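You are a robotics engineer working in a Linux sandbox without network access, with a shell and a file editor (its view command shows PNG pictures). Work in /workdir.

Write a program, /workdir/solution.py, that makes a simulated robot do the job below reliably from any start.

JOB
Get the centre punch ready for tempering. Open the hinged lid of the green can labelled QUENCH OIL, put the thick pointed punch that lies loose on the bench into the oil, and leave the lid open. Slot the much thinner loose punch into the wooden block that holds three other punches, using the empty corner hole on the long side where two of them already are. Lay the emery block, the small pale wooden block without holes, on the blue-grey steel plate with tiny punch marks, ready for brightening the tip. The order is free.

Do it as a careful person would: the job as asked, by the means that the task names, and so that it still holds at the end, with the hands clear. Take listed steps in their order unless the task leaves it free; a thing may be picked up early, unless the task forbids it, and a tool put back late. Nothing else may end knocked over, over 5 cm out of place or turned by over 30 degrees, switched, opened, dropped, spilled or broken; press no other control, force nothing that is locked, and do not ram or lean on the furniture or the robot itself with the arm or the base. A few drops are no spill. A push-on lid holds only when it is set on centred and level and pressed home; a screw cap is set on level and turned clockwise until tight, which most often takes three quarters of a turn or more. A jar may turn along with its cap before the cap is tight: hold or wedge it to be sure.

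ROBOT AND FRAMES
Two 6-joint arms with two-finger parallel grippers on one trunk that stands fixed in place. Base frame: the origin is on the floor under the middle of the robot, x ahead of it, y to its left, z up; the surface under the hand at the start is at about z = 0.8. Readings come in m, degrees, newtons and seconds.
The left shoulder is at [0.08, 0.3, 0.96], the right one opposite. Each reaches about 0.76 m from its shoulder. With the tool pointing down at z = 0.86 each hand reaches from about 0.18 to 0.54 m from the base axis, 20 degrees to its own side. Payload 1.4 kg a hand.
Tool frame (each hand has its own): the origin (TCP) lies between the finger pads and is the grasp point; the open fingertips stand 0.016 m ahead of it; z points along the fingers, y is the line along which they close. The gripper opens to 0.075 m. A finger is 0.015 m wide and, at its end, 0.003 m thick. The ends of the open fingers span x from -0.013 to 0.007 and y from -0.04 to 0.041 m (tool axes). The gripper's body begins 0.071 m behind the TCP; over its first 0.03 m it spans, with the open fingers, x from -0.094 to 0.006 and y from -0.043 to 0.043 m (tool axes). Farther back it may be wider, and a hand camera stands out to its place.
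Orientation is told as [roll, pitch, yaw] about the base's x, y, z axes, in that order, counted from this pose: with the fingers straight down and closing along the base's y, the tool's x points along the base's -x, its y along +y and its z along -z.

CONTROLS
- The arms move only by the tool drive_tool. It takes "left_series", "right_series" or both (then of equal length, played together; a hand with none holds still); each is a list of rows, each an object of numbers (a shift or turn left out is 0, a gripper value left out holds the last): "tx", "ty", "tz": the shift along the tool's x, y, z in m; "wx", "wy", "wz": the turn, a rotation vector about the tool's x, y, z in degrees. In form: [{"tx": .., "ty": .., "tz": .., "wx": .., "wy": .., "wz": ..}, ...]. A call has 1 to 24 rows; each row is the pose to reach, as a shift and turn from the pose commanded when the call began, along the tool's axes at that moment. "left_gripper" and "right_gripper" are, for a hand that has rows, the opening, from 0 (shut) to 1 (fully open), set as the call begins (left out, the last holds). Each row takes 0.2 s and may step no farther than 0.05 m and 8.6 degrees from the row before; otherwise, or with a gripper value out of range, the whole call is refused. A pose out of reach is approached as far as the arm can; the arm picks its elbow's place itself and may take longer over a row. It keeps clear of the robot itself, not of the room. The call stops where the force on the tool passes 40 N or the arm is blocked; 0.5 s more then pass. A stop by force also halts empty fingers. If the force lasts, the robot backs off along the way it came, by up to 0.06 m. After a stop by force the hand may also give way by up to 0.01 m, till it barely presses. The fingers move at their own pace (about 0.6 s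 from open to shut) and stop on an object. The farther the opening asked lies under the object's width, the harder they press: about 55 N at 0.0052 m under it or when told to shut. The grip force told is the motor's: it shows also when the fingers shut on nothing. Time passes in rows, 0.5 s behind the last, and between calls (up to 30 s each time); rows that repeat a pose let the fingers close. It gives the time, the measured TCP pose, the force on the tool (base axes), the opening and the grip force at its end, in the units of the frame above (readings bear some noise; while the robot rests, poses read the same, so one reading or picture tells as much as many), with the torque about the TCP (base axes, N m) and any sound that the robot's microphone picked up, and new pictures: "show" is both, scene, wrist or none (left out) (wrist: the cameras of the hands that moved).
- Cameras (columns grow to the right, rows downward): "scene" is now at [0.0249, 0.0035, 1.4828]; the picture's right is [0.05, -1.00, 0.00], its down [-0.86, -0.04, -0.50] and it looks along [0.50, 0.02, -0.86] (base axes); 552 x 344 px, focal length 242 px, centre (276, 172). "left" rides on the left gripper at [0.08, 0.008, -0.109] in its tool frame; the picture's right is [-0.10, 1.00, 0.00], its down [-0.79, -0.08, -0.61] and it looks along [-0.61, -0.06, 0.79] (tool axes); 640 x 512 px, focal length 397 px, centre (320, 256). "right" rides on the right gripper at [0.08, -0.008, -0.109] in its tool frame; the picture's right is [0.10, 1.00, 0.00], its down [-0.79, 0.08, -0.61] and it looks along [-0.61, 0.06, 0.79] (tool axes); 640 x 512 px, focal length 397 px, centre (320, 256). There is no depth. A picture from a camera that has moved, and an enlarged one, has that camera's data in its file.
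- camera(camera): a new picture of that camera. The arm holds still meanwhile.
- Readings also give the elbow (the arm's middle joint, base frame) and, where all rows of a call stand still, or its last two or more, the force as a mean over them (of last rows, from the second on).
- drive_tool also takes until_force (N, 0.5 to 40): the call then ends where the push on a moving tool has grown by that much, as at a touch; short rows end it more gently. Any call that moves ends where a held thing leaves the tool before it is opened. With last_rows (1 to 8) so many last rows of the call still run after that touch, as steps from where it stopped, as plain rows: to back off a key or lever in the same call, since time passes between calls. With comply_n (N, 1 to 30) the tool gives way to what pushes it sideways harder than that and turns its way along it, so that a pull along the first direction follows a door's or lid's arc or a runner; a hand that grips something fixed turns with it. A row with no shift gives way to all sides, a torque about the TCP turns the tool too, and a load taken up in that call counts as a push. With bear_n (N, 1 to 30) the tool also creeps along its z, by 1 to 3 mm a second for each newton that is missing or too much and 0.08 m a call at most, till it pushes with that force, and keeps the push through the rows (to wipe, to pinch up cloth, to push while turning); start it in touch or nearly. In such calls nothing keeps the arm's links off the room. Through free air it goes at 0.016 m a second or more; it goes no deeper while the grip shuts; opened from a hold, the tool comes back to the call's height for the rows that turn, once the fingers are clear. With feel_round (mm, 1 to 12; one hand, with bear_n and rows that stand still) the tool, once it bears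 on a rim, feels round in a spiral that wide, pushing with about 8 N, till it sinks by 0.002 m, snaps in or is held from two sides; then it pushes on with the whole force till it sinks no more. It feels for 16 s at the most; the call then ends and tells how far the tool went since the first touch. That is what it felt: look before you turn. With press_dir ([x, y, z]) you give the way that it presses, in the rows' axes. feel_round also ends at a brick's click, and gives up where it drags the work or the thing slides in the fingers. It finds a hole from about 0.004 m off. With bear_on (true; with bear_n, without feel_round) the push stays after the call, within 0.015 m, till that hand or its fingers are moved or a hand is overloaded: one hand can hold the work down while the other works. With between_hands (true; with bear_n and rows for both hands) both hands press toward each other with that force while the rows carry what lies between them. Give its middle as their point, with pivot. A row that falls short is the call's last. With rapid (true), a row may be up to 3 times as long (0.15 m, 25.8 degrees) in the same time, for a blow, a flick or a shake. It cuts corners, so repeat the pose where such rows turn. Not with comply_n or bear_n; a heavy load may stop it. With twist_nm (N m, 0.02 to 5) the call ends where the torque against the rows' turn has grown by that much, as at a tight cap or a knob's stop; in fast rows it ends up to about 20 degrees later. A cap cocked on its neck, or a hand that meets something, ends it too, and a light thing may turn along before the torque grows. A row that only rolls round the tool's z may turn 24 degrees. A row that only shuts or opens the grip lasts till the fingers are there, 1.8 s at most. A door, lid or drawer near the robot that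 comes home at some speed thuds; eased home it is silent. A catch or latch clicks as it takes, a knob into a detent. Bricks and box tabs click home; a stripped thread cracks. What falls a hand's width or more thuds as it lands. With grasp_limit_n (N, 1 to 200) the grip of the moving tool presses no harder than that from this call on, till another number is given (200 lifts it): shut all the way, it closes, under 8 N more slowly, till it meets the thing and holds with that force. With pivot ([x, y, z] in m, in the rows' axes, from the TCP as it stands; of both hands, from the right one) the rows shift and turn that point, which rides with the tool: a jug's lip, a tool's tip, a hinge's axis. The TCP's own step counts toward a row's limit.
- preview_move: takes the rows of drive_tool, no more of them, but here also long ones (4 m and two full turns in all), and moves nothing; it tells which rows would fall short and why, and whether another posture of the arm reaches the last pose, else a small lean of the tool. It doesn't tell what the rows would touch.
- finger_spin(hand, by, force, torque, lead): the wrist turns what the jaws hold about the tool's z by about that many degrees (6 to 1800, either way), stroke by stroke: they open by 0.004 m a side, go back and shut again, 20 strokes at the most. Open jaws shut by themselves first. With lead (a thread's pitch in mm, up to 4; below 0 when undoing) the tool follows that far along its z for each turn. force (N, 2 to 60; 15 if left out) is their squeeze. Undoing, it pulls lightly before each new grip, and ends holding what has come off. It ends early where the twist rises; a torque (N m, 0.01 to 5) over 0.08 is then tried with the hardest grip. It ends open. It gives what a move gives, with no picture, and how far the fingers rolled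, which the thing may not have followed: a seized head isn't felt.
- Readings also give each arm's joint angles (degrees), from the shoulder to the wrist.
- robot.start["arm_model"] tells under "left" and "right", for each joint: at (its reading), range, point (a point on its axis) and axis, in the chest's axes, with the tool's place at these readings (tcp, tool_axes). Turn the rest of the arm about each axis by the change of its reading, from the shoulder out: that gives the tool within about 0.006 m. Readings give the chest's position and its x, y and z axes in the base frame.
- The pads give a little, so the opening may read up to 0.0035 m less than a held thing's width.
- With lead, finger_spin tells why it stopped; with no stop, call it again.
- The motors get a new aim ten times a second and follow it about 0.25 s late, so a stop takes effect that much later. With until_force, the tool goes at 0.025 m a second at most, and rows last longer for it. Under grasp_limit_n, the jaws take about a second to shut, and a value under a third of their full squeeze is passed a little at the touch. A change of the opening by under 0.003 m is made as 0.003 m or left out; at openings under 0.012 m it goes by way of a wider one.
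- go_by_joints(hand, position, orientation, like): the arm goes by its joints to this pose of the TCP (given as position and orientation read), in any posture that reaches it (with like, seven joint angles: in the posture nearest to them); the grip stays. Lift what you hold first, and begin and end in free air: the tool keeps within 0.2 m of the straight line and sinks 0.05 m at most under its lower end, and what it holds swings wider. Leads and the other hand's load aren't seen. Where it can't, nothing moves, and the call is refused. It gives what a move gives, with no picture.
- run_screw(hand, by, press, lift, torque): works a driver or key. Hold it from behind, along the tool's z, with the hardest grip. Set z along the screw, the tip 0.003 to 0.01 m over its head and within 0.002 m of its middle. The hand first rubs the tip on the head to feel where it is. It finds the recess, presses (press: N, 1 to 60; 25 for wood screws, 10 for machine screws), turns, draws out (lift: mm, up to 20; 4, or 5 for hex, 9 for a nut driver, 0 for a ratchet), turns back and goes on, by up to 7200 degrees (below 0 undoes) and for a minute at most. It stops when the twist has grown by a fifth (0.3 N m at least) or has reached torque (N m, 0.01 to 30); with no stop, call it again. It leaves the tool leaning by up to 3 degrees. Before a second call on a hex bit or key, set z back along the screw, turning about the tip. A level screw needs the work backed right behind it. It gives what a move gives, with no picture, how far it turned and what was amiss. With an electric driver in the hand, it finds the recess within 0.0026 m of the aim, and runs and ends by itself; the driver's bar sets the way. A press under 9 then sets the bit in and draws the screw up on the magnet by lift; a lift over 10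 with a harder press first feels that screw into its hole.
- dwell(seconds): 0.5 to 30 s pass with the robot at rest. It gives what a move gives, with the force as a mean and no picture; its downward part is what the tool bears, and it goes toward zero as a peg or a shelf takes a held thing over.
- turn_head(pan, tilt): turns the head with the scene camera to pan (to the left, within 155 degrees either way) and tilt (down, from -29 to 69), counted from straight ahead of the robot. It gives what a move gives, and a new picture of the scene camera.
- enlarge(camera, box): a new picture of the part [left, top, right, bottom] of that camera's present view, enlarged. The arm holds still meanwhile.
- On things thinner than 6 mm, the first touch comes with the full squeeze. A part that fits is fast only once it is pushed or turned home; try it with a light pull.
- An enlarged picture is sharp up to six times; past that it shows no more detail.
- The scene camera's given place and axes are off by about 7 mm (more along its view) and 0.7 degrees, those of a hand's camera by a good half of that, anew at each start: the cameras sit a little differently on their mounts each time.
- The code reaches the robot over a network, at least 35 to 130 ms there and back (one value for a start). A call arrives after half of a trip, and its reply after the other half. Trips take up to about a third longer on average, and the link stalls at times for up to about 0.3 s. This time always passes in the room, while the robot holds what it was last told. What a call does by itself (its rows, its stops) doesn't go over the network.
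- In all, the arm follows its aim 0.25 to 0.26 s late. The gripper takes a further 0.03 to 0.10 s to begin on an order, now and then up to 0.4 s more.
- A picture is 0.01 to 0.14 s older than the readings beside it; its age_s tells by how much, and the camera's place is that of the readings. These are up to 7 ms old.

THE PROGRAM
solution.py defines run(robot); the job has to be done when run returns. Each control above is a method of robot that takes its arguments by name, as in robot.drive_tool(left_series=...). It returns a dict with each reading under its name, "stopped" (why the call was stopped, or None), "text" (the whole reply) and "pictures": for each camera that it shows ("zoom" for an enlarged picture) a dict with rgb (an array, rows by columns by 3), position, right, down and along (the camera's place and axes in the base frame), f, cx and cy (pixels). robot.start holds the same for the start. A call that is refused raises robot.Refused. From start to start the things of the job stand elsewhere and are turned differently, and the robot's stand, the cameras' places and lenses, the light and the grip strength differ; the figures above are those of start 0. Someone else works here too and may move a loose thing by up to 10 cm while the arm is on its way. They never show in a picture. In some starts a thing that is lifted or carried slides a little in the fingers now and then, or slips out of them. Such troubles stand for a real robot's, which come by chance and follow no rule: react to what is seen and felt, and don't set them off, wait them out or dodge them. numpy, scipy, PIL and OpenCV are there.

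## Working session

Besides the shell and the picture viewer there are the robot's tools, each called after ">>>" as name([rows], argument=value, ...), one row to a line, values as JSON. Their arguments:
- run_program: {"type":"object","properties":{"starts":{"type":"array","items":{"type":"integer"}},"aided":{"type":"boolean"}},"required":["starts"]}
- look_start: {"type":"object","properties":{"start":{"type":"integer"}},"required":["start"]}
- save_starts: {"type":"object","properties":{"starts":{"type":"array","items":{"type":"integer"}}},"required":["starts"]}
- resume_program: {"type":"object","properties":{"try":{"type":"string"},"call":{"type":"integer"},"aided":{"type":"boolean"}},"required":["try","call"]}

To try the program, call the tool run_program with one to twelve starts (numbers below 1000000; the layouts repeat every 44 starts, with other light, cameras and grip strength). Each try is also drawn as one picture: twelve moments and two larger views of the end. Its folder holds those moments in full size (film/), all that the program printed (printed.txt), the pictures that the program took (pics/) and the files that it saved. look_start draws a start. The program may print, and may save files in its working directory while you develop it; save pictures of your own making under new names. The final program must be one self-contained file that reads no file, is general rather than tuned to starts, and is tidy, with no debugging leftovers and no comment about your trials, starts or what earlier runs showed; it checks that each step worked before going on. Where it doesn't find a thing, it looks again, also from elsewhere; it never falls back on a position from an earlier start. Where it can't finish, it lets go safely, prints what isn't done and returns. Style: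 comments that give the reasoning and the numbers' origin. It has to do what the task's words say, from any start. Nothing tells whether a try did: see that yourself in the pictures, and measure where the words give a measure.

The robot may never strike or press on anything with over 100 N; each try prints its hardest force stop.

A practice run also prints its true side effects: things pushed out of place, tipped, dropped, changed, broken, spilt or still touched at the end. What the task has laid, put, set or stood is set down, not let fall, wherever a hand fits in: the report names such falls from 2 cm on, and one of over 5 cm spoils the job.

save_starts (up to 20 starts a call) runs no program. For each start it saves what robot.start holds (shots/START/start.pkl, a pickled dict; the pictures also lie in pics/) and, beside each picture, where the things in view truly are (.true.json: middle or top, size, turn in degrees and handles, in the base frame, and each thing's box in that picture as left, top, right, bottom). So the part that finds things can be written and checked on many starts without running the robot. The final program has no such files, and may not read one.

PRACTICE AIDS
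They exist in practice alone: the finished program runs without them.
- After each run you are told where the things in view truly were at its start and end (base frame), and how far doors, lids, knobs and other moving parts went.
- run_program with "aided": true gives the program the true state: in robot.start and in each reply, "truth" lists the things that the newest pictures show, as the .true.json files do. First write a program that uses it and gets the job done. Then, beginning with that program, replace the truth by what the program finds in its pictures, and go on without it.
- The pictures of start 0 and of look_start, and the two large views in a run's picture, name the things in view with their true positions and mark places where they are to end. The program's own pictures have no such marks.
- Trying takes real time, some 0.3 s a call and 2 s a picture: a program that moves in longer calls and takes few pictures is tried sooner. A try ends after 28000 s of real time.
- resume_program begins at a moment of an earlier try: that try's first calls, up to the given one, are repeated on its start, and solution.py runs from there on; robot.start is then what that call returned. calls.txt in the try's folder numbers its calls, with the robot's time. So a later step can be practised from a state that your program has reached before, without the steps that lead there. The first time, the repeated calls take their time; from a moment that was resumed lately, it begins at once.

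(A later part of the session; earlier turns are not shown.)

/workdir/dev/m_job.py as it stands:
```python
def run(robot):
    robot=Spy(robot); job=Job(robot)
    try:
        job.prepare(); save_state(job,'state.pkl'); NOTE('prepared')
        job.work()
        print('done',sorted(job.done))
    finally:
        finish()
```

```bash
cd /workdir; cat runs/016_start0/notes.txt | head -150; wc -l dev/parts/*.py dev/devlib.py dev/m_job.py
```

```text
21 find can 0.865 [0.56 0.0192 -3.4]
21 find rack 0.942 [0.533 0.311 0.344]
44 calib left 2 10 [4.8 3.3 0.2 -0.2 -0.4 0.2]
71 calib right 2 10 [5.9 4.0 -0.7 -0.2 -0.3 0.3]
71 prepared 
81 confirm can 0.871 [-8.2 -2.9] 0
81 lid 0.667 0.368 81
81 confirm rack 0.949 [-6.5 -2.7] -0.545
81 find emery 0.972 [0.457 -0.256 135.1]
81 find plate 0.803 [0.696 -0.146 80.6]
81 find thick 0.886 [0.378 0.0667 114.2]
81 find thin 0.786 [0.355 0.294 59.0]
81 survey [] off [-3. -1.] can 1,0,1 rack -1,-0,-0 emery -0,0,0 plate -0,1,-0 thick 3,-0,-1 thin -1,-3,1
81 plan emery right 1.86 True
84 sight right 181 [0.3 -0.7 0.0]
84 confirm emery 0.996 [2.6 -2.2] -0.864
87 take emery right [0.7 0.2 -0.8] 0.072
91 hold 0.623 [-2.7 0.1 2.0] -9.32e-16 0.0411 true err [-1.  1. -0.] yaw/tilt 135.0 1 (model elev 1)
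97 hold 0.529 [2.3 0.1 6.7] 7.57 0.0411 true err [-1.  0.  1.] yaw/tilt -140.0 1 (model elev 0)
99 put emery True [-2.3 1.8 0.6] [-4.9 -1.3 3.1] true err [-1.  1.  1.] yaw/tilt -140.0 1 (model elev -0)
111 confirm can 0.868 [-0.5 0.0] 0
111 lid 0.669 0.369 81
111 confirm rack 0.941 [0.3 -0.0] 0
111 confirm emery 0.862 [4.9 -10.3] 0
111 confirm plate 0.763 [0.3 0.3] 0.52
111 confirm emery 0.98 [-3.8 9.6] -0.344
111 confirm thick 0.852 [-2.6 -1.1] 0.849
111 confirm thin 0.79 [0.6 0.7] 0
111 survey ['emery'] off [-3. -1.] can 0,0,1 rack -0,-0,-0 emery -0,0,0 plate 0,1,0 thick 1,-1,0 thin -1,-2,1
111 plan thin left 0.143 True
114 sight left 89 [1.1 1.3 -0.8]
114 confirm thin 0.777 [-3.0 -4.1] 0
120 take thin left [-0.9 -0.5 -1.0] 0.044
124 hold 0.582 [-10.0 -0.4 0.9] -0.697 0.0133 true err [4. 7. 0.] yaw/tilt 58.0 0 (model elev -0)
130 hold 0.67 [-9.3 -0.2 -2.4] -1.72 0.0133 true err [-1.  0.  9.] yaw/tilt 17.0 90 (model elev 89)
131 enter [2.3 0.5 4.8] [0.8 0.1 0.9]
133 put thin True [2.9 -0.6 4.6] [0.9 1.1 0.9] true err [-3. -1.  9.] yaw/tilt -11.0 89 (model elev 89)
144 confirm can 0.874 [0.0 0.0] 0
144 lid 0.672 0.368 81
144 confirm rack 0.85 [-0.0 -0.0] 0
144 confirm emery 0.978 [12.0 -2.8] 0
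144 confirm plate 0.758 [-0.2 -0.5] -0.662
144 confirm emery 0.975 [-11.8 2.6] 0
144 hole 0.26
144 confirm thick 0.859 [-0.8 1.9] -1
144 survey ['emery', 'thin'] off [-3. -1.] can 0,0,1 rack -0,-0,-0 emery 0,0,0 plate -0,1,-1 thick -0,0,-1 thin 6,1,-10
148 sight right None [0.0 0.0 0.0]
148 confirm can 0 [-8.9 -7.2] -11
151 knob right 0.0217 [-0.7 0.2 -0.0]
154 swung 0.0218 [0.6 -0.2 2.1] [0.0 -0.7 2.2]
166 confirm can 0.842 [0.5 0.2] -0.344
166 lid 0.292 0.514 105
166 confirm rack 0.854 [-0.0 0.3] 0.344
166 confirm emery 0.977 [11.8 -2.7] 0.15
166 confirm plate 0.749 [0.1 -0.0] 0
166 confirm emery 0.977 [-11.8 2.8] -0.344
166 hole 0.264
166 confirm thick 0.868 [3.3 -0.5] 0.545
166 survey ['emery', 'lid', 'thin'] off [-2. -1.] can 0,0,0 rack -0,-0,0 emery -0,-0,0 plate -0,1,-1 thick 3,-0,-0 thin 6,1,-10
166 plan thick right 3.18 True
170 sight right 62 [-0.6 -0.2 0.2]
170 confirm thick 0.908 [-3.0 0.8] 0
174 take thick right [0.8 -0.8 -0.1] 0.052
178 hold 0.529 [0.4 -0.1 -4.7] 7.43 0.0213 true err [-1.  0. -2.] yaw/tilt 114.0 1 (model elev -1)
185 hold 0.741 [-1.5 0.1 -3.8] 3.96 0.0213 true err [-1. -3. -2.] yaw/tilt 71.0 77 (model elev 78)
187 put thick True [2.0 0.7 8.6] [-0.2 0.4 0.9] true err [-0. -1. -2.] yaw/tilt 64.0 76 (model elev 76)
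199 confirm can 0.835 [0.3 -0.0] 0
199 lid 0.296 0.506 105
199 confirm rack 0.849 [-0.0 -0.0] 0
199 confirm emery 0.977 [11.8 -2.7] 0.267
199 confirm plate 0.762 [-0.4 0.0] 0
199 confirm emery 0.978 [-11.8 2.9] 0
199 hole 0.255
199 find thick 0.347 [0.519 0.401 177.9]
199 survey ['emery', 'lid', 'thick', 'thin'] off [-2. -1.] can 1,0,0 rack -1,-0,0 emery -0,0,0 plate -1,1,-1 thin 5,1,-10
   45 dev/parts/p0_head.py
  258 dev/parts/p1_kin.py
   62 dev/parts/p2_route.py
  173 dev/parts/p3_arm.py
  153 dev/parts/p4_view.py
  104 dev/parts/p5_calib.py
  303 dev/parts/p6_find.py
  318 dev/parts/p7_plan.py
  171 dev/parts/p8_shop.py
  247 dev/parts/p9_job.py
   62 dev/devlib.py
    8 dev/m_job.py
 1904 total
```

```bash
cd /workdir/dev; cat parts/p0_head.py parts/p1_kin.py parts/p2_route.py
```

```text
"""Get the centre punch ready for tempering.

The head camera maps the bench and finds the things by their outlines. The
hand cameras are located on that map by the bench's texture, which calibrates
the arms. Every grasp is planned together with its set-down, against a model
of the arm and of what stands on the bench, and every step is checked by a
fresh look before the next begins. Lengths are in metres, angles in radians.
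"""
import itertools
from dataclasses import dataclass, replace

import cv2
import numpy as np
from scipy.optimize import least_squares
from scipy.spatial.transform import Rotation

DEG = np.pi / 180
UP = np.array([0.0, 0.0, 1.0])
HANDS = ("left", "right")
SIDE = {"left": 1.0, "right": -1.0}

# Sizes of the things, measured in enlarged pictures.
BENCH_Z, WORK_DEPTH = 0.8, 0.445          # behind this depth stands the tall gear
CAN_RADIUS, CAN_FOOT, CAN_FLOOR_Z, CAN_RIM_Z = 0.052, 0.12, 0.806, 0.98
LID_RADIUS, LID_Z = 0.055, 0.986
HINGE_OUT, HINGE_Z = 0.059, 0.984       # the hinge pin, from the can's axis
KNOB_OUT, KNOB_Z = 0.030, 1.010         # the knob's head, opposite the hinge
KNOB_RADIUS, KNOB_HALF_HEIGHT = 0.011, 0.006
LID_STOP = 105 * DEG                    # the lid rests here, leaning back
RACK = (0.135, 0.09, 0.06)              # the wooden block with six holes
HOLE_PITCH, HOLE_RADIUS, HOLE_FLOOR_Z = 0.042, 0.014, 0.812
# The holes, with the one to be filled first: two punches stand in line with it, one beside the far one.
EMPTY_HOLES = HOLE_PITCH * np.array([(-1, 0.5), (-1, -0.5), (0, -0.5)])
FILLED_HOLES = HOLE_PITCH * np.array([(0, 0.5), (1, 0.5), (1, -0.5)])
STANDING_TOP_Z = (0.945, 0.965, 0.965)  # the tips of the punches in them
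RACK_TOP_Z = BENCH_Z + RACK[2]
SIZE = {"thin": (0.120, 0.014, 0.014), "thick": (0.116, 0.022, 0.022),
        "emery": (0.110, 0.042, 0.023), "plate": (0.100, 0.070, 0.012),
        "rack": RACK}


class Trouble(Exception):
    """A step did not go as planned; the caller looks again and retries."""


# ---------------------------------------------------------------- kinematics

def turn(axis, angle):
    """Rotation matrices about a base axis (0, 1, 2), for any array of angles."""
    angle = np.asarray(angle, float)
    i, j = (axis + 1) % 3, (axis + 2) % 3
    m = np.zeros(angle.shape + (3, 3))
    m[..., axis, axis] = 1
    m[..., i, i] = m[..., j, j] = np.cos(angle)
    m[..., j, i] = np.sin(angle)
    m[..., i, j] = -np.sin(angle)
    return m


def apply(rot, vector):
    return (rot @ np.asarray(vector, float)[..., None])[..., 0]


def flip(rot):
    return np.swapaxes(rot, -1, -2)


def norm(vector):
    return np.linalg.norm(vector, axis=-1)


def unit(vector):
    return vector / norm(vector)[..., None]


def heading(yaw):
    return turn(2, yaw)[..., 0]


def wrap(angle, period=2 * np.pi):
    return (angle + period / 2) % period - period / 2


def grid(*axes):
    """Every combination of the given values, as one flat array per axis."""
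    return [a.ravel() for a in np.meshgrid(*axes, indexing="ij")]


TOOL_DOWN = np.diag([-1.0, 1.0, -1.0])

# Link lengths and joint ranges, read off robot.start["arm_model"]. Its third
# joint is a dummy and is left out. The ranges stop 8 degrees short of the
# straight elbow and 12 short of where the wrist's pitch and roll axes line up,
# since a small change of pose takes a large change of the joints there.
SHOULDER_OUT, UPPER_ARM, FOREARM, FOREARM_BEND, WRIST_LINK = 0.02, 0.264, 0.2522, 13.76 * DEG, 0.0739
WRIST_TO_TCP = np.array([0.044, 0.0, 0.1665])
Q_MIN = np.array([-148, -88, 22, -88, 12, -118]) * DEG
Q_MAX = np.array([173, 118, 175, 88, 168, 118]) * DEG


class Chain:
    """An arm's geometry; `stance` shifts and tilts its base from the nominal place."""

    def __init__(self, hand, stance=(0,) * 6):
        self.side = SIDE[hand]
        self.base = np.array([0.06, 0.3 * self.side, 0.96]) + stance[:3]
        self.tilt = Rotation.from_rotvec(stance[3:]).as_matrix()

    def links(self, q):
        """Shoulder, elbow, wrist pitch and wrist centre points; wrist and tool axes."""
        plane = self.tilt @ turn(2, -self.side * q[..., 0])
        shoulder = self.base + SHOULDER_OUT * plane[..., 0]
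        elbow = shoulder + UPPER_ARM * (plane @ turn(1, q[..., 1]))[..., 2]
        pitch = elbow + FOREARM * (plane @ turn(1, q[..., 1] + q[..., 2] - FOREARM_BEND))[..., 2]
        wrist_axes = plane @ turn(1, q[..., 1:4].sum(-1))
        centre = pitch + WRIST_LINK * wrist_axes[..., 2]
        rot = wrist_axes @ turn(0, -self.side * (q[..., 4] - np.pi / 2)) @ turn(2, -self.side * q[..., 5])
        return shoulder, elbow, pitch, centre, wrist_axes, rot

    def forward(self, q):
        *_, centre, _, rot = self.links(q)
        return centre + apply(rot, WRIST_TO_TCP), rot

    def inverse(self, pos, rot):
        """Joint angles for tool poses; out of reach the elbow comes out straight."""
        centre = (pos - apply(rot, WRIST_TO_TCP) - self.base) @ self.tilt
        azimuth = np.arctan2(centre[..., 1], centre[..., 0])
        local = turn(2, -azimuth) @ self.tilt.T @ rot
        swing = np.arcsin(np.clip(-local[..., 1, 2], -1, 1))
        pitch = np.arctan2(local[..., 0, 2], local[..., 2, 2]) % (2 * np.pi)
        roll = np.arctan2(local[..., 1, 0], local[..., 1, 1])
        out = norm(centre[..., :2]) - SHOULDER_OUT - WRIST_LINK * np.sin(pitch)
        up = centre[..., 2] - WRIST_LINK * np.cos(pitch)
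        bend = np.arccos(np.clip((out**2 + up**2 - UPPER_ARM**2 - FOREARM**2) / (2 * UPPER_ARM * FOREARM), -1, 1))
        lift = np.arctan2(out, up) - np.arctan2(FOREARM * np.sin(bend), UPPER_ARM + FOREARM * np.cos(bend))
        elbow = bend + FOREARM_BEND
        return np.stack([-self.side * azimuth, lift, elbow, pitch - lift - elbow,
                         np.pi / 2 - self.side * swing, -self.side * roll], -1)

    def moments(self, q):
        """For each joint, the lever of the weight that it holds up, in the hand's weights."""
        shoulder, elbow, pitch, centre, wrist_axes, rot = self.links(q)
        out = heading(-self.side * q[..., 0])
        wrist = ((centre + 0.04 * rot[..., 2] - pitch) * out).sum(-1)
        fore = wrist + 1.6 * ((pitch - elbow) * out).sum(-1)
        upper = fore + 2.8 * ((elbow - shoulder) * out).sum(-1)
        swing = 0.07 * self.side * (np.cross(rot[..., 2], UP) * wrist_axes[..., 0]).sum(-1)
        return np.stack([0 * wrist, upper, fore, wrist, swing, 0 * wrist], -1)


def tool_axes(yaw, pitch, lean=0.0):
    """The tool, pitched forward from pointing down, leant sideways and yawed."""
    return turn(2, yaw) @ turn(0, lean) @ turn(1, -np.asarray(pitch)) @ TOOL_DOWN


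# ------------------------------------------------------ shapes and clearance

@dataclass
class Thing:
    """A thing on the bench. Its x axis runs along its length: toward the tip
    for a punch, from the hinge to the knob for the can, and for the rack away
    from the end with the hole to be filled. `detail` is the lid's angle for
    the can and the side (1 or -1, along y) of that hole for the rack. The bench
    is told by the middle of its front edge and half the width that is in use."""
    kind: str
    x: float
    y: float
    yaw: float
    detail: float = 0.0

    @property
    def axes(self):
        return turn(2, self.yaw)

    @property
    def centre(self):
        return self.at(0, 0, BENCH_Z + (SIZE[self.kind][2] / 2 if self.kind in SIZE else 0))

    def at(self, along, across, z):
        return np.array([self.x, self.y, z]) + self.axes @ [along, across, 0]


def lid_frame(can, angle):
    """The hinge point and the lid's axes (x toward the knob, z its normal)."""
    return can.at(-HINGE_OUT, 0, HINGE_Z), can.axes @ turn(1, -np.asarray(angle))


LID_MIDDLE = np.array([HINGE_OUT, 0, LID_Z - HINGE_Z])
KNOB_MIDDLE = np.array([HINGE_OUT + KNOB_OUT, 0, KNOB_Z - HINGE_Z])


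def goal_hole(rack):
    return rack.at(*EMPTY_HOLES[0] * [1, rack.detail], RACK_TOP_Z)


def box(centre, axes, size):
    """The signed distance to a box, as a function of points."""
    def distance(points):
        d = abs((points - centre) @ axes) - np.asarray(size) / 2
        return norm(np.maximum(d, 0)) + np.minimum(d.max(-1), 0)
    return distance


def cylinder(centre, axis, radius, length):
    def distance(points):
        along = (points - centre) @ axis
        across = np.sqrt(np.maximum(((points - centre)**2).sum(-1) - along**2, 0)) - radius
        along = abs(along) - length / 2
        return (np.hypot(np.maximum(across, 0), np.maximum(along, 0))
                + np.minimum(np.maximum(across, along), 0))
    return distance


def post(foot, radius, top_z):
    return cylinder(np.array([foot[0], foot[1], (BENCH_Z + top_z) / 2]), UP, radius, top_z - BENCH_Z)


def lid_solid(can, angle, under=0.002, over=0.002):
    """The lid's plate; thickened on one side, it keeps fingers to the other."""
    hinge, axes = lid_frame(can, angle)
    return cylinder(hinge + axes @ (LID_MIDDLE + [0, 0, (over - under) / 2]), axes[:, 2], LID_RADIUS, over + under)


def knob_solid(can, angle):
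    hinge, axes = lid_frame(can, angle)
    return cylinder(hinge + axes @ (KNOB_MIDDLE - [0, 0, 0.009]), axes[:, 2], KNOB_RADIUS, 0.03)


def can_solids(can):
    return [post(can.centre, LID_RADIUS, CAN_RIM_Z + 0.002),
            box(can.centre, can.axes, (CAN_FOOT, CAN_FOOT, 0.012)),
            box(can.at(-HINGE_OUT, 0, HINGE_Z - 0.008), can.axes, (0.012, 0.032, 0.026))]


def standing_solids(rack):
    return [post(rack.at(x, y, 0), 0.011, top) for (x, y), top in zip(FILLED_HOLES * [1, rack.detail], STANDING_TOP_Z)]


def solids(thing):
    if thing.kind == "bench":
        # Forge, pot and grinder stand at the back; vice, tins and anvil to the sides.
        return [box(thing.at(WORK_DEPTH + 0.5, 0, 1.0), thing.axes, (1.0, 3.0, 0.6))] + [
            box(thing.at(0.3, side * (thing.detail + 0.5), BENCH_Z), thing.axes, (0.9, 1.0, 0.3)) for side in (1, -1)]
    if thing.kind == "can":
        return can_solids(thing) + [lid_solid(thing, thing.detail), knob_solid(thing, thing.detail)]
    if thing.kind == "slotted":     # the thin punch in its hole, leaning any way
        return [post(thing.centre, 0.035, HOLE_FLOOR_Z + SIZE["thin"][0])]
    if thing.kind == "laid":        # the emery block on the plate
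        return [box(thing.at(0, 0, BENCH_Z + 0.024), thing.axes, SIZE["emery"])]
    whole = [box(thing.centre, thing.axes, SIZE[thing.kind])]
    return whole + standing_solids(thing) if thing.kind == "rack" else whole


def obstacles(things, without=()):
    return [s for name, thing in things.items() if name not in without for s in solids(thing)]


# The hand in tool axes, measured in side views: a finger's outline as x, z and
# thickness there, then rail, motor, camera strut and camera as x, y, z, radius.
FINGER = np.array([
    (0.007, 0.016, 0.003), (-0.008, 0.016, 0.003), (0.007, 0, 0.005), (-0.022, 0, 0.005),
    (0.007, -0.02, 0.009), (-0.015, -0.02, 0.009), (-0.036, -0.016, 0.008), (-0.05, -0.031, 0.012),
    (0.007, -0.04, 0.015), (-0.022, -0.042, 0.016), (-0.069, -0.043, 0.016), (-0.094, -0.049, 0.02),
    (0.007, -0.062, 0.025), (-0.025, -0.062, 0.025), (-0.058, -0.062, 0.025), (-0.094, -0.066, 0.025)])
BODY = np.array([(x, y, -0.08, 0.013) for x in (-0.083, -0.057, -0.031, -0.005) for y in (-0.04, -0.013, 0.013, 0.04)]
                + [(-0.044, 0, z, 0.033) for z in (-0.11, -0.14, -0.17)] + [(-0.082, 0, -0.1, 0.018)]
                + [(x, 0.005, -0.127, 0.009) for x in (0.01, 0.035, 0.06)] + [(0.091, 0.009, -0.124, 0.02)])
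FULL_GAP, FINGERTIP_Z = 0.075, 0.016


def finger_points(gap):
    x, z, thickness = FINGER.T
    return np.concatenate([np.stack([x, side * (gap / 2 + t), z], -1)
                           for side in (1, -1) for t in (0 * thickness, thickness)])


def clearance(chain, q, gap, shapes, load=None, tips_on_bench=False):
    """The least distance of arm, hand and load (points in tool axes) from the
    shapes and the bench. `tips_on_bench` lets fingertips and load reach the bench."""
    shoulder, elbow, pitch, centre, wrist_axes, rot = chain.links(q)
    sharp = finger_points(gap)
    exempt = np.flatnonzero(sharp[:, 2] > -0.01)
    if load is not None:
        exempt = np.r_[exempt, len(sharp) + np.arange(len(load))]
        sharp = np.concatenate([sharp, load])
    on_hand = centre[..., None, :] + (np.concatenate([sharp, BODY[:, :3] * [1, chain.side, 1]]) + WRIST_TO_TCP) @ flip(rot)
    # The wrist's motor and the forearm, as balls of 0.045 m.
    on_arm = np.stack([centre - 0.055 * wrist_axes[..., 0]] + [pitch + f * (elbow - pitch) for f in (0, 0.2, 0.4, 0.6)], -2)
    points = np.concatenate([on_hand, on_arm], -2)
    room = points[..., 2] - BENCH_Z
    if tips_on_bench:
        room[..., exempt] = 1.0
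    for shape in shapes:
        room = np.minimum(room, shape(points))
    room = (room - np.r_[np.zeros(len(sharp)), BODY[:, 3], [0.045] * 5]).min(-1)
    # The hand's camera can also meet its own arm.
    camera = on_hand[..., -1, :]
    for a, b in ((shoulder, elbow), (elbow, pitch)):
        share = np.clip(((camera - a) * (b - a)).sum(-1) / ((b - a)**2).sum(-1), 0, 1)
        room = np.minimum(room, norm(camera - a - share[..., None] * (b - a)) - 0.07)
    return room


# -------------------------------------------------------------------- routes

# How far the hand moves for one radian of each joint, roughly.
JOINT_LEVER = np.array([0.5, 0.55, 0.4, 0.25, 0.18, 0.13])


def between(a, b, step=0.012):
    """Joint poses on the line from a to b, both ends included."""
    return np.linspace(a, b, int(norm((b - a) * JOINT_LEVER) / step) + 2)


def route(chain, start, goal, gap, shapes, load=None, margin=0.025):
    """Joint waypoints from start to goal that keep clear of the shapes.

    The straight line if it is free, else two random trees grown till they
    meet and then shortened. The margin tapers toward the ends, which may
    themselves lie close to something.
    """
    ends = np.array([start, goal])
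    at_ends = clearance(chain, ends, gap, shapes, load) - 0.003

    def free(a, b):
        q = between(a, b)
        need = (at_ends + 0.15 * norm((q[:, None] - ends) * JOINT_LEVER)).min(1)
        return (clearance(chain, q, gap, shapes, load) >= np.minimum(need, margin)).all()

    if free(start, goal):
        return ends
    rng = np.random.default_rng(0)
    # Detours go over things rather than round them: up at the shoulder and elbow.
    low = np.maximum(ends.min(0) - np.array([12, 35, 30, 35, 25, 25]) * DEG, Q_MIN + 8 * DEG)
    high = np.minimum(ends.max(0) + np.array([12, 5, 35, 35, 25, 25]) * DEG, Q_MAX - 8 * DEG)
    low[2] = max(low[2], 25 * DEG)
    trees = [[[start]], [[goal]]]       # each node is kept as its path from the root

    def grow(tree, target, stride):
        path = min(tree, key=lambda p: norm((p[-1] - target) * JOINT_LEVER))
        distance = norm((target - path[-1]) * JOINT_LEVER)
        node = path[-1] + (target - path[-1]) * min(1.0, stride / max(distance, 1e-9))
        if not free(path[-1], node):
            return None
        tree.append(path + [node])
        return tree[-1]

    for attempt in range(1500):
        near, far = trees[attempt % 2], trees[1 - attempt % 2]
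        branch = grow(near, rng.uniform(low, high), rng.choice([0.04, 0.12, 0.3]))
        other = branch and grow(far, branch[-1], np.inf)
        if other:
            path = branch + other[-2::-1]
            path = path[::-1] if attempt % 2 else path
            for _ in range(40):
                dense = np.concatenate([between(a, b, 0.03)[1:] for a, b in zip(path, path[1:])])
                owner = np.concatenate([[k] * (len(between(a, b, 0.03)) - 1)
                                        for k, (a, b) in enumerate(zip(path, path[1:]))])
                i, j = np.sort(rng.integers(len(dense), size=2))
                if owner[i] < owner[j] and free(dense[i], dense[j]):
                    path = path[:owner[i] + 1] + [dense[i], dense[j]] + path[owner[j] + 1:]
    raise Trouble("no free way for the arm")
```

```bash
cd /workdir/dev; cat parts/p3_arm.py parts/p4_view.py
```

```text
# ------------------------------------------------------------------ the arms

class Arm:
    """One arm. Plans are in true joint angles; the motors read a little
    differently, and friction makes each joint stop short of its command."""

    def __init__(self, robot, hand):
        self.robot, self.hand = robot, hand
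        self.nominal = Chain(hand)      # the arm as the robot reckons it
        self.chain = Chain(hand)        # and as it truly stands
        self.offset = np.zeros(6)       # true minus read joint angles
        self.sag = np.zeros(6)          # and the part of that which grows with load
        self.trim = np.zeros(6)         # and what the last look showed beyond both
        self.mount = np.zeros(6)        # how the camera sits off its nominal place
        self.drag = np.ones(6)          # the joints' friction, as a share of its usual size
        self.lead = np.zeros(6)         # which way each joint's command pulls, -1 to 1
        self.read(robot.start)
        self.aim = self.motor.copy()    # the joint angles last commanded

    def read(self, reply):
        # The pose is read more finely than the joints, so they are taken from it.
        rot = Rotation.from_euler("xyz", reply[f"{self.hand}_orientation"], degrees=True).as_matrix()
        self.motor = self.nominal.inverse(np.array(reply[f"{self.hand}_position"]), rot @ TOOL_DOWN)
        self.gap = reply[f"{self.hand}_finger_gap"]
        self.force = np.array(reply[f"{self.hand}_force"])
        return reply

    def error(self, q):
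        return self.offset + self.trim + self.sag * self.nominal.moments(q)

    @property
    def q(self):
        return self.motor + self.error(self.motor)

    @property
    def pose(self):
        return self.chain.forward(self.q)

    def solve(self, pos, rot):
        """Joint angles for tool poses, and the least angle left to a joint's limit."""
        q = self.chain.inverse(pos, rot)
        motor = q - self.error(q)
        return q, np.minimum(np.minimum(motor - Q_MIN, Q_MAX - motor).min(-1), q[..., 2] - Q_MIN[2])

    def friction(self, q):
        """How far each joint trails its command in slow motion, as measured."""
        return self.drag * (np.array([0.26, 0.22, 0.15, 0.22, 0.27, 0.33])
                            + np.array([0, 0.4, 0.45, 0, 0, 0]) * abs(self.nominal.moments(q))) * DEG

    def strides(self, path):
        """The steps' lengths. A row may turn 8.6 degrees for its 0.05 m, so a radian counts as 0.33 m."""
        pos, rot = self.nominal.forward(path)
        return np.maximum(norm(np.diff(pos, axis=0)), 0.33 * Rotation.from_matrix(flip(rot[:-1]) @ rot[1:]).magnitude())

    def send(self, aims, **options):
        """Command these motor angles row by row; why it stopped, or None."""
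        # Steps are split to stay under the 0.05 m and 8.6 degrees that a row may take.
        ends = np.concatenate([[self.aim], aims])
        splits = (self.strides(ends) / 0.045).astype(int) + 1
        aims = np.concatenate([np.linspace(a, b, n + 1)[1:] for a, b, n in zip(ends, ends[1:], splits)])
        for first in range(0, len(aims), 24):
            batch = aims[first:first + 24]
            origin, axes = self.nominal.forward(self.aim)
            pos, rot = self.nominal.forward(batch)
            rows = np.hstack([(pos - origin) @ axes, Rotation.from_matrix(axes.T @ rot).as_rotvec(degrees=True)])
            series = [dict(zip(("tx", "ty", "tz", "wx", "wy", "wz"), row)) for row in rows.tolist()]
            reply = self.read(self.robot.drive_tool(**{f"{self.hand}_series": series}, **options))
            self.aim = batch[-1]
            LOG.append(('send',self.hand,batch.copy(),self.motor.copy(),self.force,self.gap,reply["stopped"],reply["time"],reply["text"]))  #DEV
            if reply["stopped"] or "out of reach" in reply["text"]:
                self.aim, self.lead = self.motor.copy(), np.zeros(6)
                return reply["stopped"] or "out of reach"
        return None

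    def follow(self, path, speed=0.2, opening=None, **options):
        """Move along joint waypoints, easing in and out; why it stopped, or None."""
        path = np.concatenate([[self.motor], path - self.error(path)])
        path = np.concatenate([between(a, b, 0.004) for a, b in zip(path, path[1:])])
        length = np.r_[0, np.cumsum(self.strides(path) + 1e-9)]
        marks = [0.0]
        while marks[-1] < length[-1]:
            left = length[-1] - marks[-1]
            marks.append(marks[-1] + min(speed * 0.2, 0.004 + marks[-1], 0.0015 + 0.45 * left))
        rows = np.stack([np.interp(marks, length, column) for column in path.T], 1)
        # Lead each joint by its friction, in the direction it is going.
        aims = []
        for before, row in zip(rows, rows[1:]):
            self.lead = np.clip(self.lead + np.clip((row - before) / (0.1 * DEG), -1, 1), -1, 1)
            aims.append(row + self.lead * self.friction(row))
        if opening is not None:
            options[f"{self.hand}_gripper"] = opening / FULL_GAP
        stop = self.send(np.array(aims), **options)
        LOG.append(('follow',self.hand,rows[-1].copy(),self.motor.copy(),self.lead.copy(),self.aim.copy(),speed,stop))  #DEV
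        return stop

    def learn_drag(self):
        """After a move through free air, what the joints trail by is their friction."""
        seen = self.drag * self.lead * (self.aim - self.motor) / self.friction(self.motor)
        self.drag = np.clip(self.drag + 0.2 * (abs(self.lead) == 1) * (seen - self.drag), 0.4, 2.2)

    def settle(self, q):
        """Take out what is left of a miss; a joint that turns back must first undo its lead."""
        for _ in range(3):
            miss = q - self.q
            LOG.append(('settle',self.hand,_,miss.copy(),self.chain.forward(q)[0]-self.pose[0]))  #DEV
            if norm(self.chain.forward(q)[0] - self.pose[0]) < 0.0015:
                return
            worth = abs(miss) * JOINT_LEVER > 0.0005
            lead = np.where(worth, np.sign(miss), self.lead)
            step = worth * miss + (lead - self.lead) * self.friction(self.motor)
            self.lead = lead
            self.send(self.aim + np.array([0.4, 0.7, 0.9, 1, 1])[:, None] * np.clip(step, -3 * DEG, 3 * DEG))

    def line(self, pos, rot):
        """Joint waypoints that take the tool straight to a pose."""
        start, axes = self.pose
        share = np.linspace(0, 1, int(norm(pos - start) / 0.01) + 2)[1:, None]
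        swing = Rotation.from_matrix(axes.T @ rot).as_rotvec()
        q, slack = self.solve(start + share * (pos - start), axes @ Rotation.from_rotvec(share * swing).as_matrix())
        if slack.min() < -1.5 * DEG:
            raise Trouble(f"out of the {self.hand} arm's reach")
        return q

    def resync(self):
        """After a stop the commanded pose is not known; set it outright."""
        pos, rot = self.nominal.forward(self.motor)
        like = np.insert(self.motor / DEG, 2, 0.0)
        try:
            reply = self.robot.go_by_joints(
                hand=self.hand, position=pos.tolist(), like=like.tolist(),
                orientation=Rotation.from_matrix(rot @ TOOL_DOWN).as_euler("xyz", degrees=True).tolist())
        except self.robot.Refused:
            return
        self.aim, self.lead = self.motor.copy(), np.zeros(6)
        self.read(reply)

    def grip(self, opening, force=200):
        """Set the fingers with the arm standing still."""
        self.send(np.array([self.aim]), grasp_limit_n=force, **{f"{self.hand}_gripper": opening / FULL_GAP})

    def look(self):
        """The hand camera's view, placed by the calibration."""
        view = View.of(self.robot.camera(camera=self.hand)["pictures"][self.hand])
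        # The camera's given pose is the newest reading of the arm.
        at, axes = camera_mount(self.chain.side)
        rot = view.axes @ axes.T
        self.motor = self.nominal.inverse(view.position - rot @ at, rot)
        return self.placed(view)

    def placed(self, view):
        position, axes = camera_pose(self.chain, self.q, self.mount)
        return replace(view, position=position, axes=axes)

    def align(self, view, pixels, points):
        """Trim the joint angles so that the camera sees these points at these pixels."""
        def misfit(trim):
            self.trim = trim
            return np.r_[(self.placed(view).project(points) - pixels).ravel(), trim / (0.2 * DEG)]
        self.trim = least_squares(misfit, np.zeros(6), loss="soft_l1", x_scale=DEG).x


def camera_mount(side):
    """Place and axes of a hand's camera in tool axes, as robot.start gives them."""
    return (np.array([0.08, 0.0078 * side, -0.109]),
            turn(2, -174.41 * DEG * side) @ turn(1, 37.74 * DEG) @ turn(2, -90 * DEG))


def camera_pose(chain, q, mount):
    at, axes = camera_mount(chain.side)
    pos, rot = chain.forward(q)
    return pos + apply(rot, at + mount[:3]), rot @ axes @ Rotation.from_rotvec(mount[3:]).as_matrix()


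# --------------------------------------------------------------------- views

@dataclass
class View:
    """A picture with its camera: `axes` has the columns right, down and along."""
    rgb: np.ndarray
    valid: np.ndarray
    position: np.ndarray
    axes: np.ndarray
    f: float
    centre: np.ndarray

    @classmethod
    def of(cls, picture):
        axes = np.stack([picture["right"], picture["down"], picture["along"]], 1)
        rgb = np.asarray(picture["rgb"])
        # The given centre counts from the picture's corner, half a pixel before pixel 0.
        return cls(rgb, np.ones(rgb.shape[:2], bool), np.array(picture["position"], float),
                   Rotation.from_matrix(axes).as_matrix(), picture["f"],
                   np.array([picture["cx"], picture["cy"]]) - 0.5)

    def project(self, points):
        local = (points - self.position) @ self.axes
        return self.centre + self.f * local[..., :2] / np.maximum(local[..., 2:], 1e-3)

    def rays(self, pixels):
        flat = (np.asarray(pixels) - self.centre) / self.f
        return np.concatenate([flat, np.ones_like(flat[..., :1])], -1) @ self.axes.T

    def on_level(self, pixels, z):
        rays = self.rays(pixels)
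        return self.position + rays * ((z - self.position[2]) / rays[..., 2:])

    def nudged(self, change):
        """The camera shifted and turned a little, in its own axes."""
        return replace(self, position=self.position + self.axes @ change[:3],
                       axes=self.axes @ Rotation.from_rotvec(change[3:6]).as_matrix())


def stitch(tiles, whole):
    """Enlargements from one camera pose, as one large view exposed like the whole picture."""
    views = [View.of(tile) for tile in tiles]
    for v in views:
        spots = np.stack(grid(*(np.arange(8, n - 8, 8) for n in v.valid.shape[::-1])), 1)
        there = sample(whole.rgb, whole.project(whole.position + v.rays(spots)))
        gain = np.median((there + 1.0) / (sample(blur(v.rgb, 2), spots) + 1.0), 0)
        v.rgb = np.clip(v.rgb * gain, 0, 255).astype(np.uint8)
    first = views[0]
    size = np.array(first.rgb.shape[1::-1])
    low = np.min([-v.centre * first.f / v.f for v in views], 0)
    width, height = np.max([(size - v.centre) * first.f / v.f - low for v in views], 0).astype(int)
    rgb, valid = np.zeros((height, width, 3), np.uint8), np.zeros((height, width), bool)
    for v in views:
        scale = first.f / v.f
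        shift = np.c_[scale * np.eye(2), -v.centre * scale - low]
        inside = cv2.warpAffine(np.full(v.valid.shape, 255, np.uint8), shift, (width, height)) == 255
        rgb[inside] = cv2.warpAffine(v.rgb, shift, (width, height), flags=cv2.INTER_CUBIC,
                                     borderMode=cv2.BORDER_REPLICATE)[inside]
        valid |= inside
    return View(rgb, valid, first.position, first.axes, first.f, -low)


def sample(image, pixels):
    """The image at these pixels, interpolated; zero outside."""
    flat = np.clip(pixels, -10, 30000).astype(np.float32).reshape(-1, 2)
    padded = np.pad(flat, ((0, -len(flat) % 1024), (0, 0))).reshape(-1, 1024, 2)
    values = cv2.remap(image, padded, None, cv2.INTER_LINEAR).reshape((-1,) + image.shape[2:])
    return values[:len(flat)].reshape(pixels.shape[:-1] + image.shape[2:])


def blur(image, sigma):
    return cv2.GaussianBlur(image, (0, 0), sigma)


# The part of the bench that the arms can reach, as x and y ranges.
WORKSPACE = np.array([(0.2, 0.9), (-0.55, 0.7)])


class Plan:
    """A view redrawn as seen from straight above, true to scale at the level z.
    Rows run along the base's x, columns along its y."""

    def __init__(self, view, z, cell, area=WORKSPACE):
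        self.cell, self.origin = cell, np.array(area)[:, 0]
        xs, ys = (np.arange(low, high, cell) for low, high in area)
        self.points = np.stack(np.broadcast_arrays(xs[:, None], ys[None, :], z), -1)
        self.pixels = view.project(self.points)
        # Smooth first where several pixels fall into one cell.
        shrink = view.f * cell / max(norm(self.points.mean((0, 1)) - view.position), 0.1)
        rgb = view.rgb.astype(np.float32)
        self.rgb = sample(blur(rgb, 0.35 * shrink) if shrink > 1.5 else rgb, self.pixels)
        self.valid = sample(view.valid.astype(np.float32), self.pixels) > 0.99

    def texture(self):
        """The specks and blotches alone, free of lighting."""
        grey, weight = np.log(self.rgb.mean(-1) + 10), self.valid.astype(np.float32)
        fine, coarse = (blur(grey * weight, s) / (blur(weight, s) + 1e-6) for s in (1, 6))
        return np.clip(fine - coarse, -0.15, 0.15) * weight


def hide_fingers(view, pos, rot, gap):
    """Mark the hand itself, at the given tool pose, as not to be looked at."""
    mask = np.ones(view.valid.shape, np.uint8)
    rail = BODY[:16, :3] + [0.013, 0, 0.013]
    for part in np.split(finger_points(gap), 2) + [rail * [1, 2.5, 1]]:
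        outline = cv2.convexHull(view.project(pos + part @ rot.T).astype(np.int32))
        cv2.fillConvexPoly(mask, outline, 0)
        cv2.polylines(mask, [outline], True, 0, 31)
    return replace(view, valid=view.valid & (mask > 0))


def bench_matches(view, chart, searches):
    """Pixels of a hand's picture and the spots on the chart that they show.

    Patches of bench are compared from above. Each search is a range and a
    patch radius in cells, and begins from the camera pose that the last found.
    """
    change, reference = np.zeros(6), chart.texture()
    area = np.stack([chart.origin, chart.origin + (np.array(reference.shape) - 0.5) * chart.cell], 1)
    for reach, radius in searches:
        moved = view.nudged(change)
        plan = Plan(moved, BENCH_Z, chart.cell, area)
        # Far away the view is too flat to match.
        plan.valid &= norm(plan.points - moved.position) < min(0.55, 3.3 * (moved.position[2] - BENCH_Z))
        texture = plan.texture()
        whole = cv2.erode((plan.valid & chart.valid).astype(np.uint8), np.ones((2 * radius + 1,) * 2, np.uint8))
        border = reach + radius
        spots = np.argwhere(whole[border:-border:radius, border:-border:radius]) * radius + border
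        pixels, points = [], []
        for i, j in spots[::len(spots) // 300 + 1]:
            score = cv2.matchTemplate(reference[i - border:i + border + 1, j - border:j + border + 1],
                                      texture[i - radius:i + radius + 1, j - radius:j + radius + 1],
                                      cv2.TM_CCOEFF_NORMED)
            _, best, _, (b, a) = cv2.minMaxLoc(score)
            if best > 0.45 and 0 < min(a, b) and max(a, b) < 2 * reach:
                fine = [(low - high) / (2 * (low + high - 2 * best) - 1e-9) for low, high in
                        ((score[a - 1, b], score[a + 1, b]), (score[a, b - 1], score[a, b + 1]))]
                pixels.append(plan.pixels[i, j])
                points.append(plan.points[i, j] + chart.cell * np.array([a + fine[0] - reach, b + fine[1] - reach, 0]))
        if len(points) < 12:
            return None
        pixels, points = np.array(pixels), np.array(points)
        _, agree = cv2.findHomography(pixels, points[:, :2] * 1000, cv2.RANSAC, 1.5)
        if agree is None or agree.sum() < 12:
            return None
        pixels, points = pixels[agree.ravel() > 0], points[agree.ravel() > 0]
        change = least_squares(lambda c: np.r_[(view.nudged(c).project(points) - pixels).ravel(),
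                                               c[:3] / 0.01, c[3:] / 0.1], change, loss="soft_l1").x
    miss = norm(view.nudged(change).project(points) - pixels)
    good = miss < 2.0
    return (pixels[good], points[good], change) if good.sum() >= 12 and np.median(miss) < 1.0 else None
```

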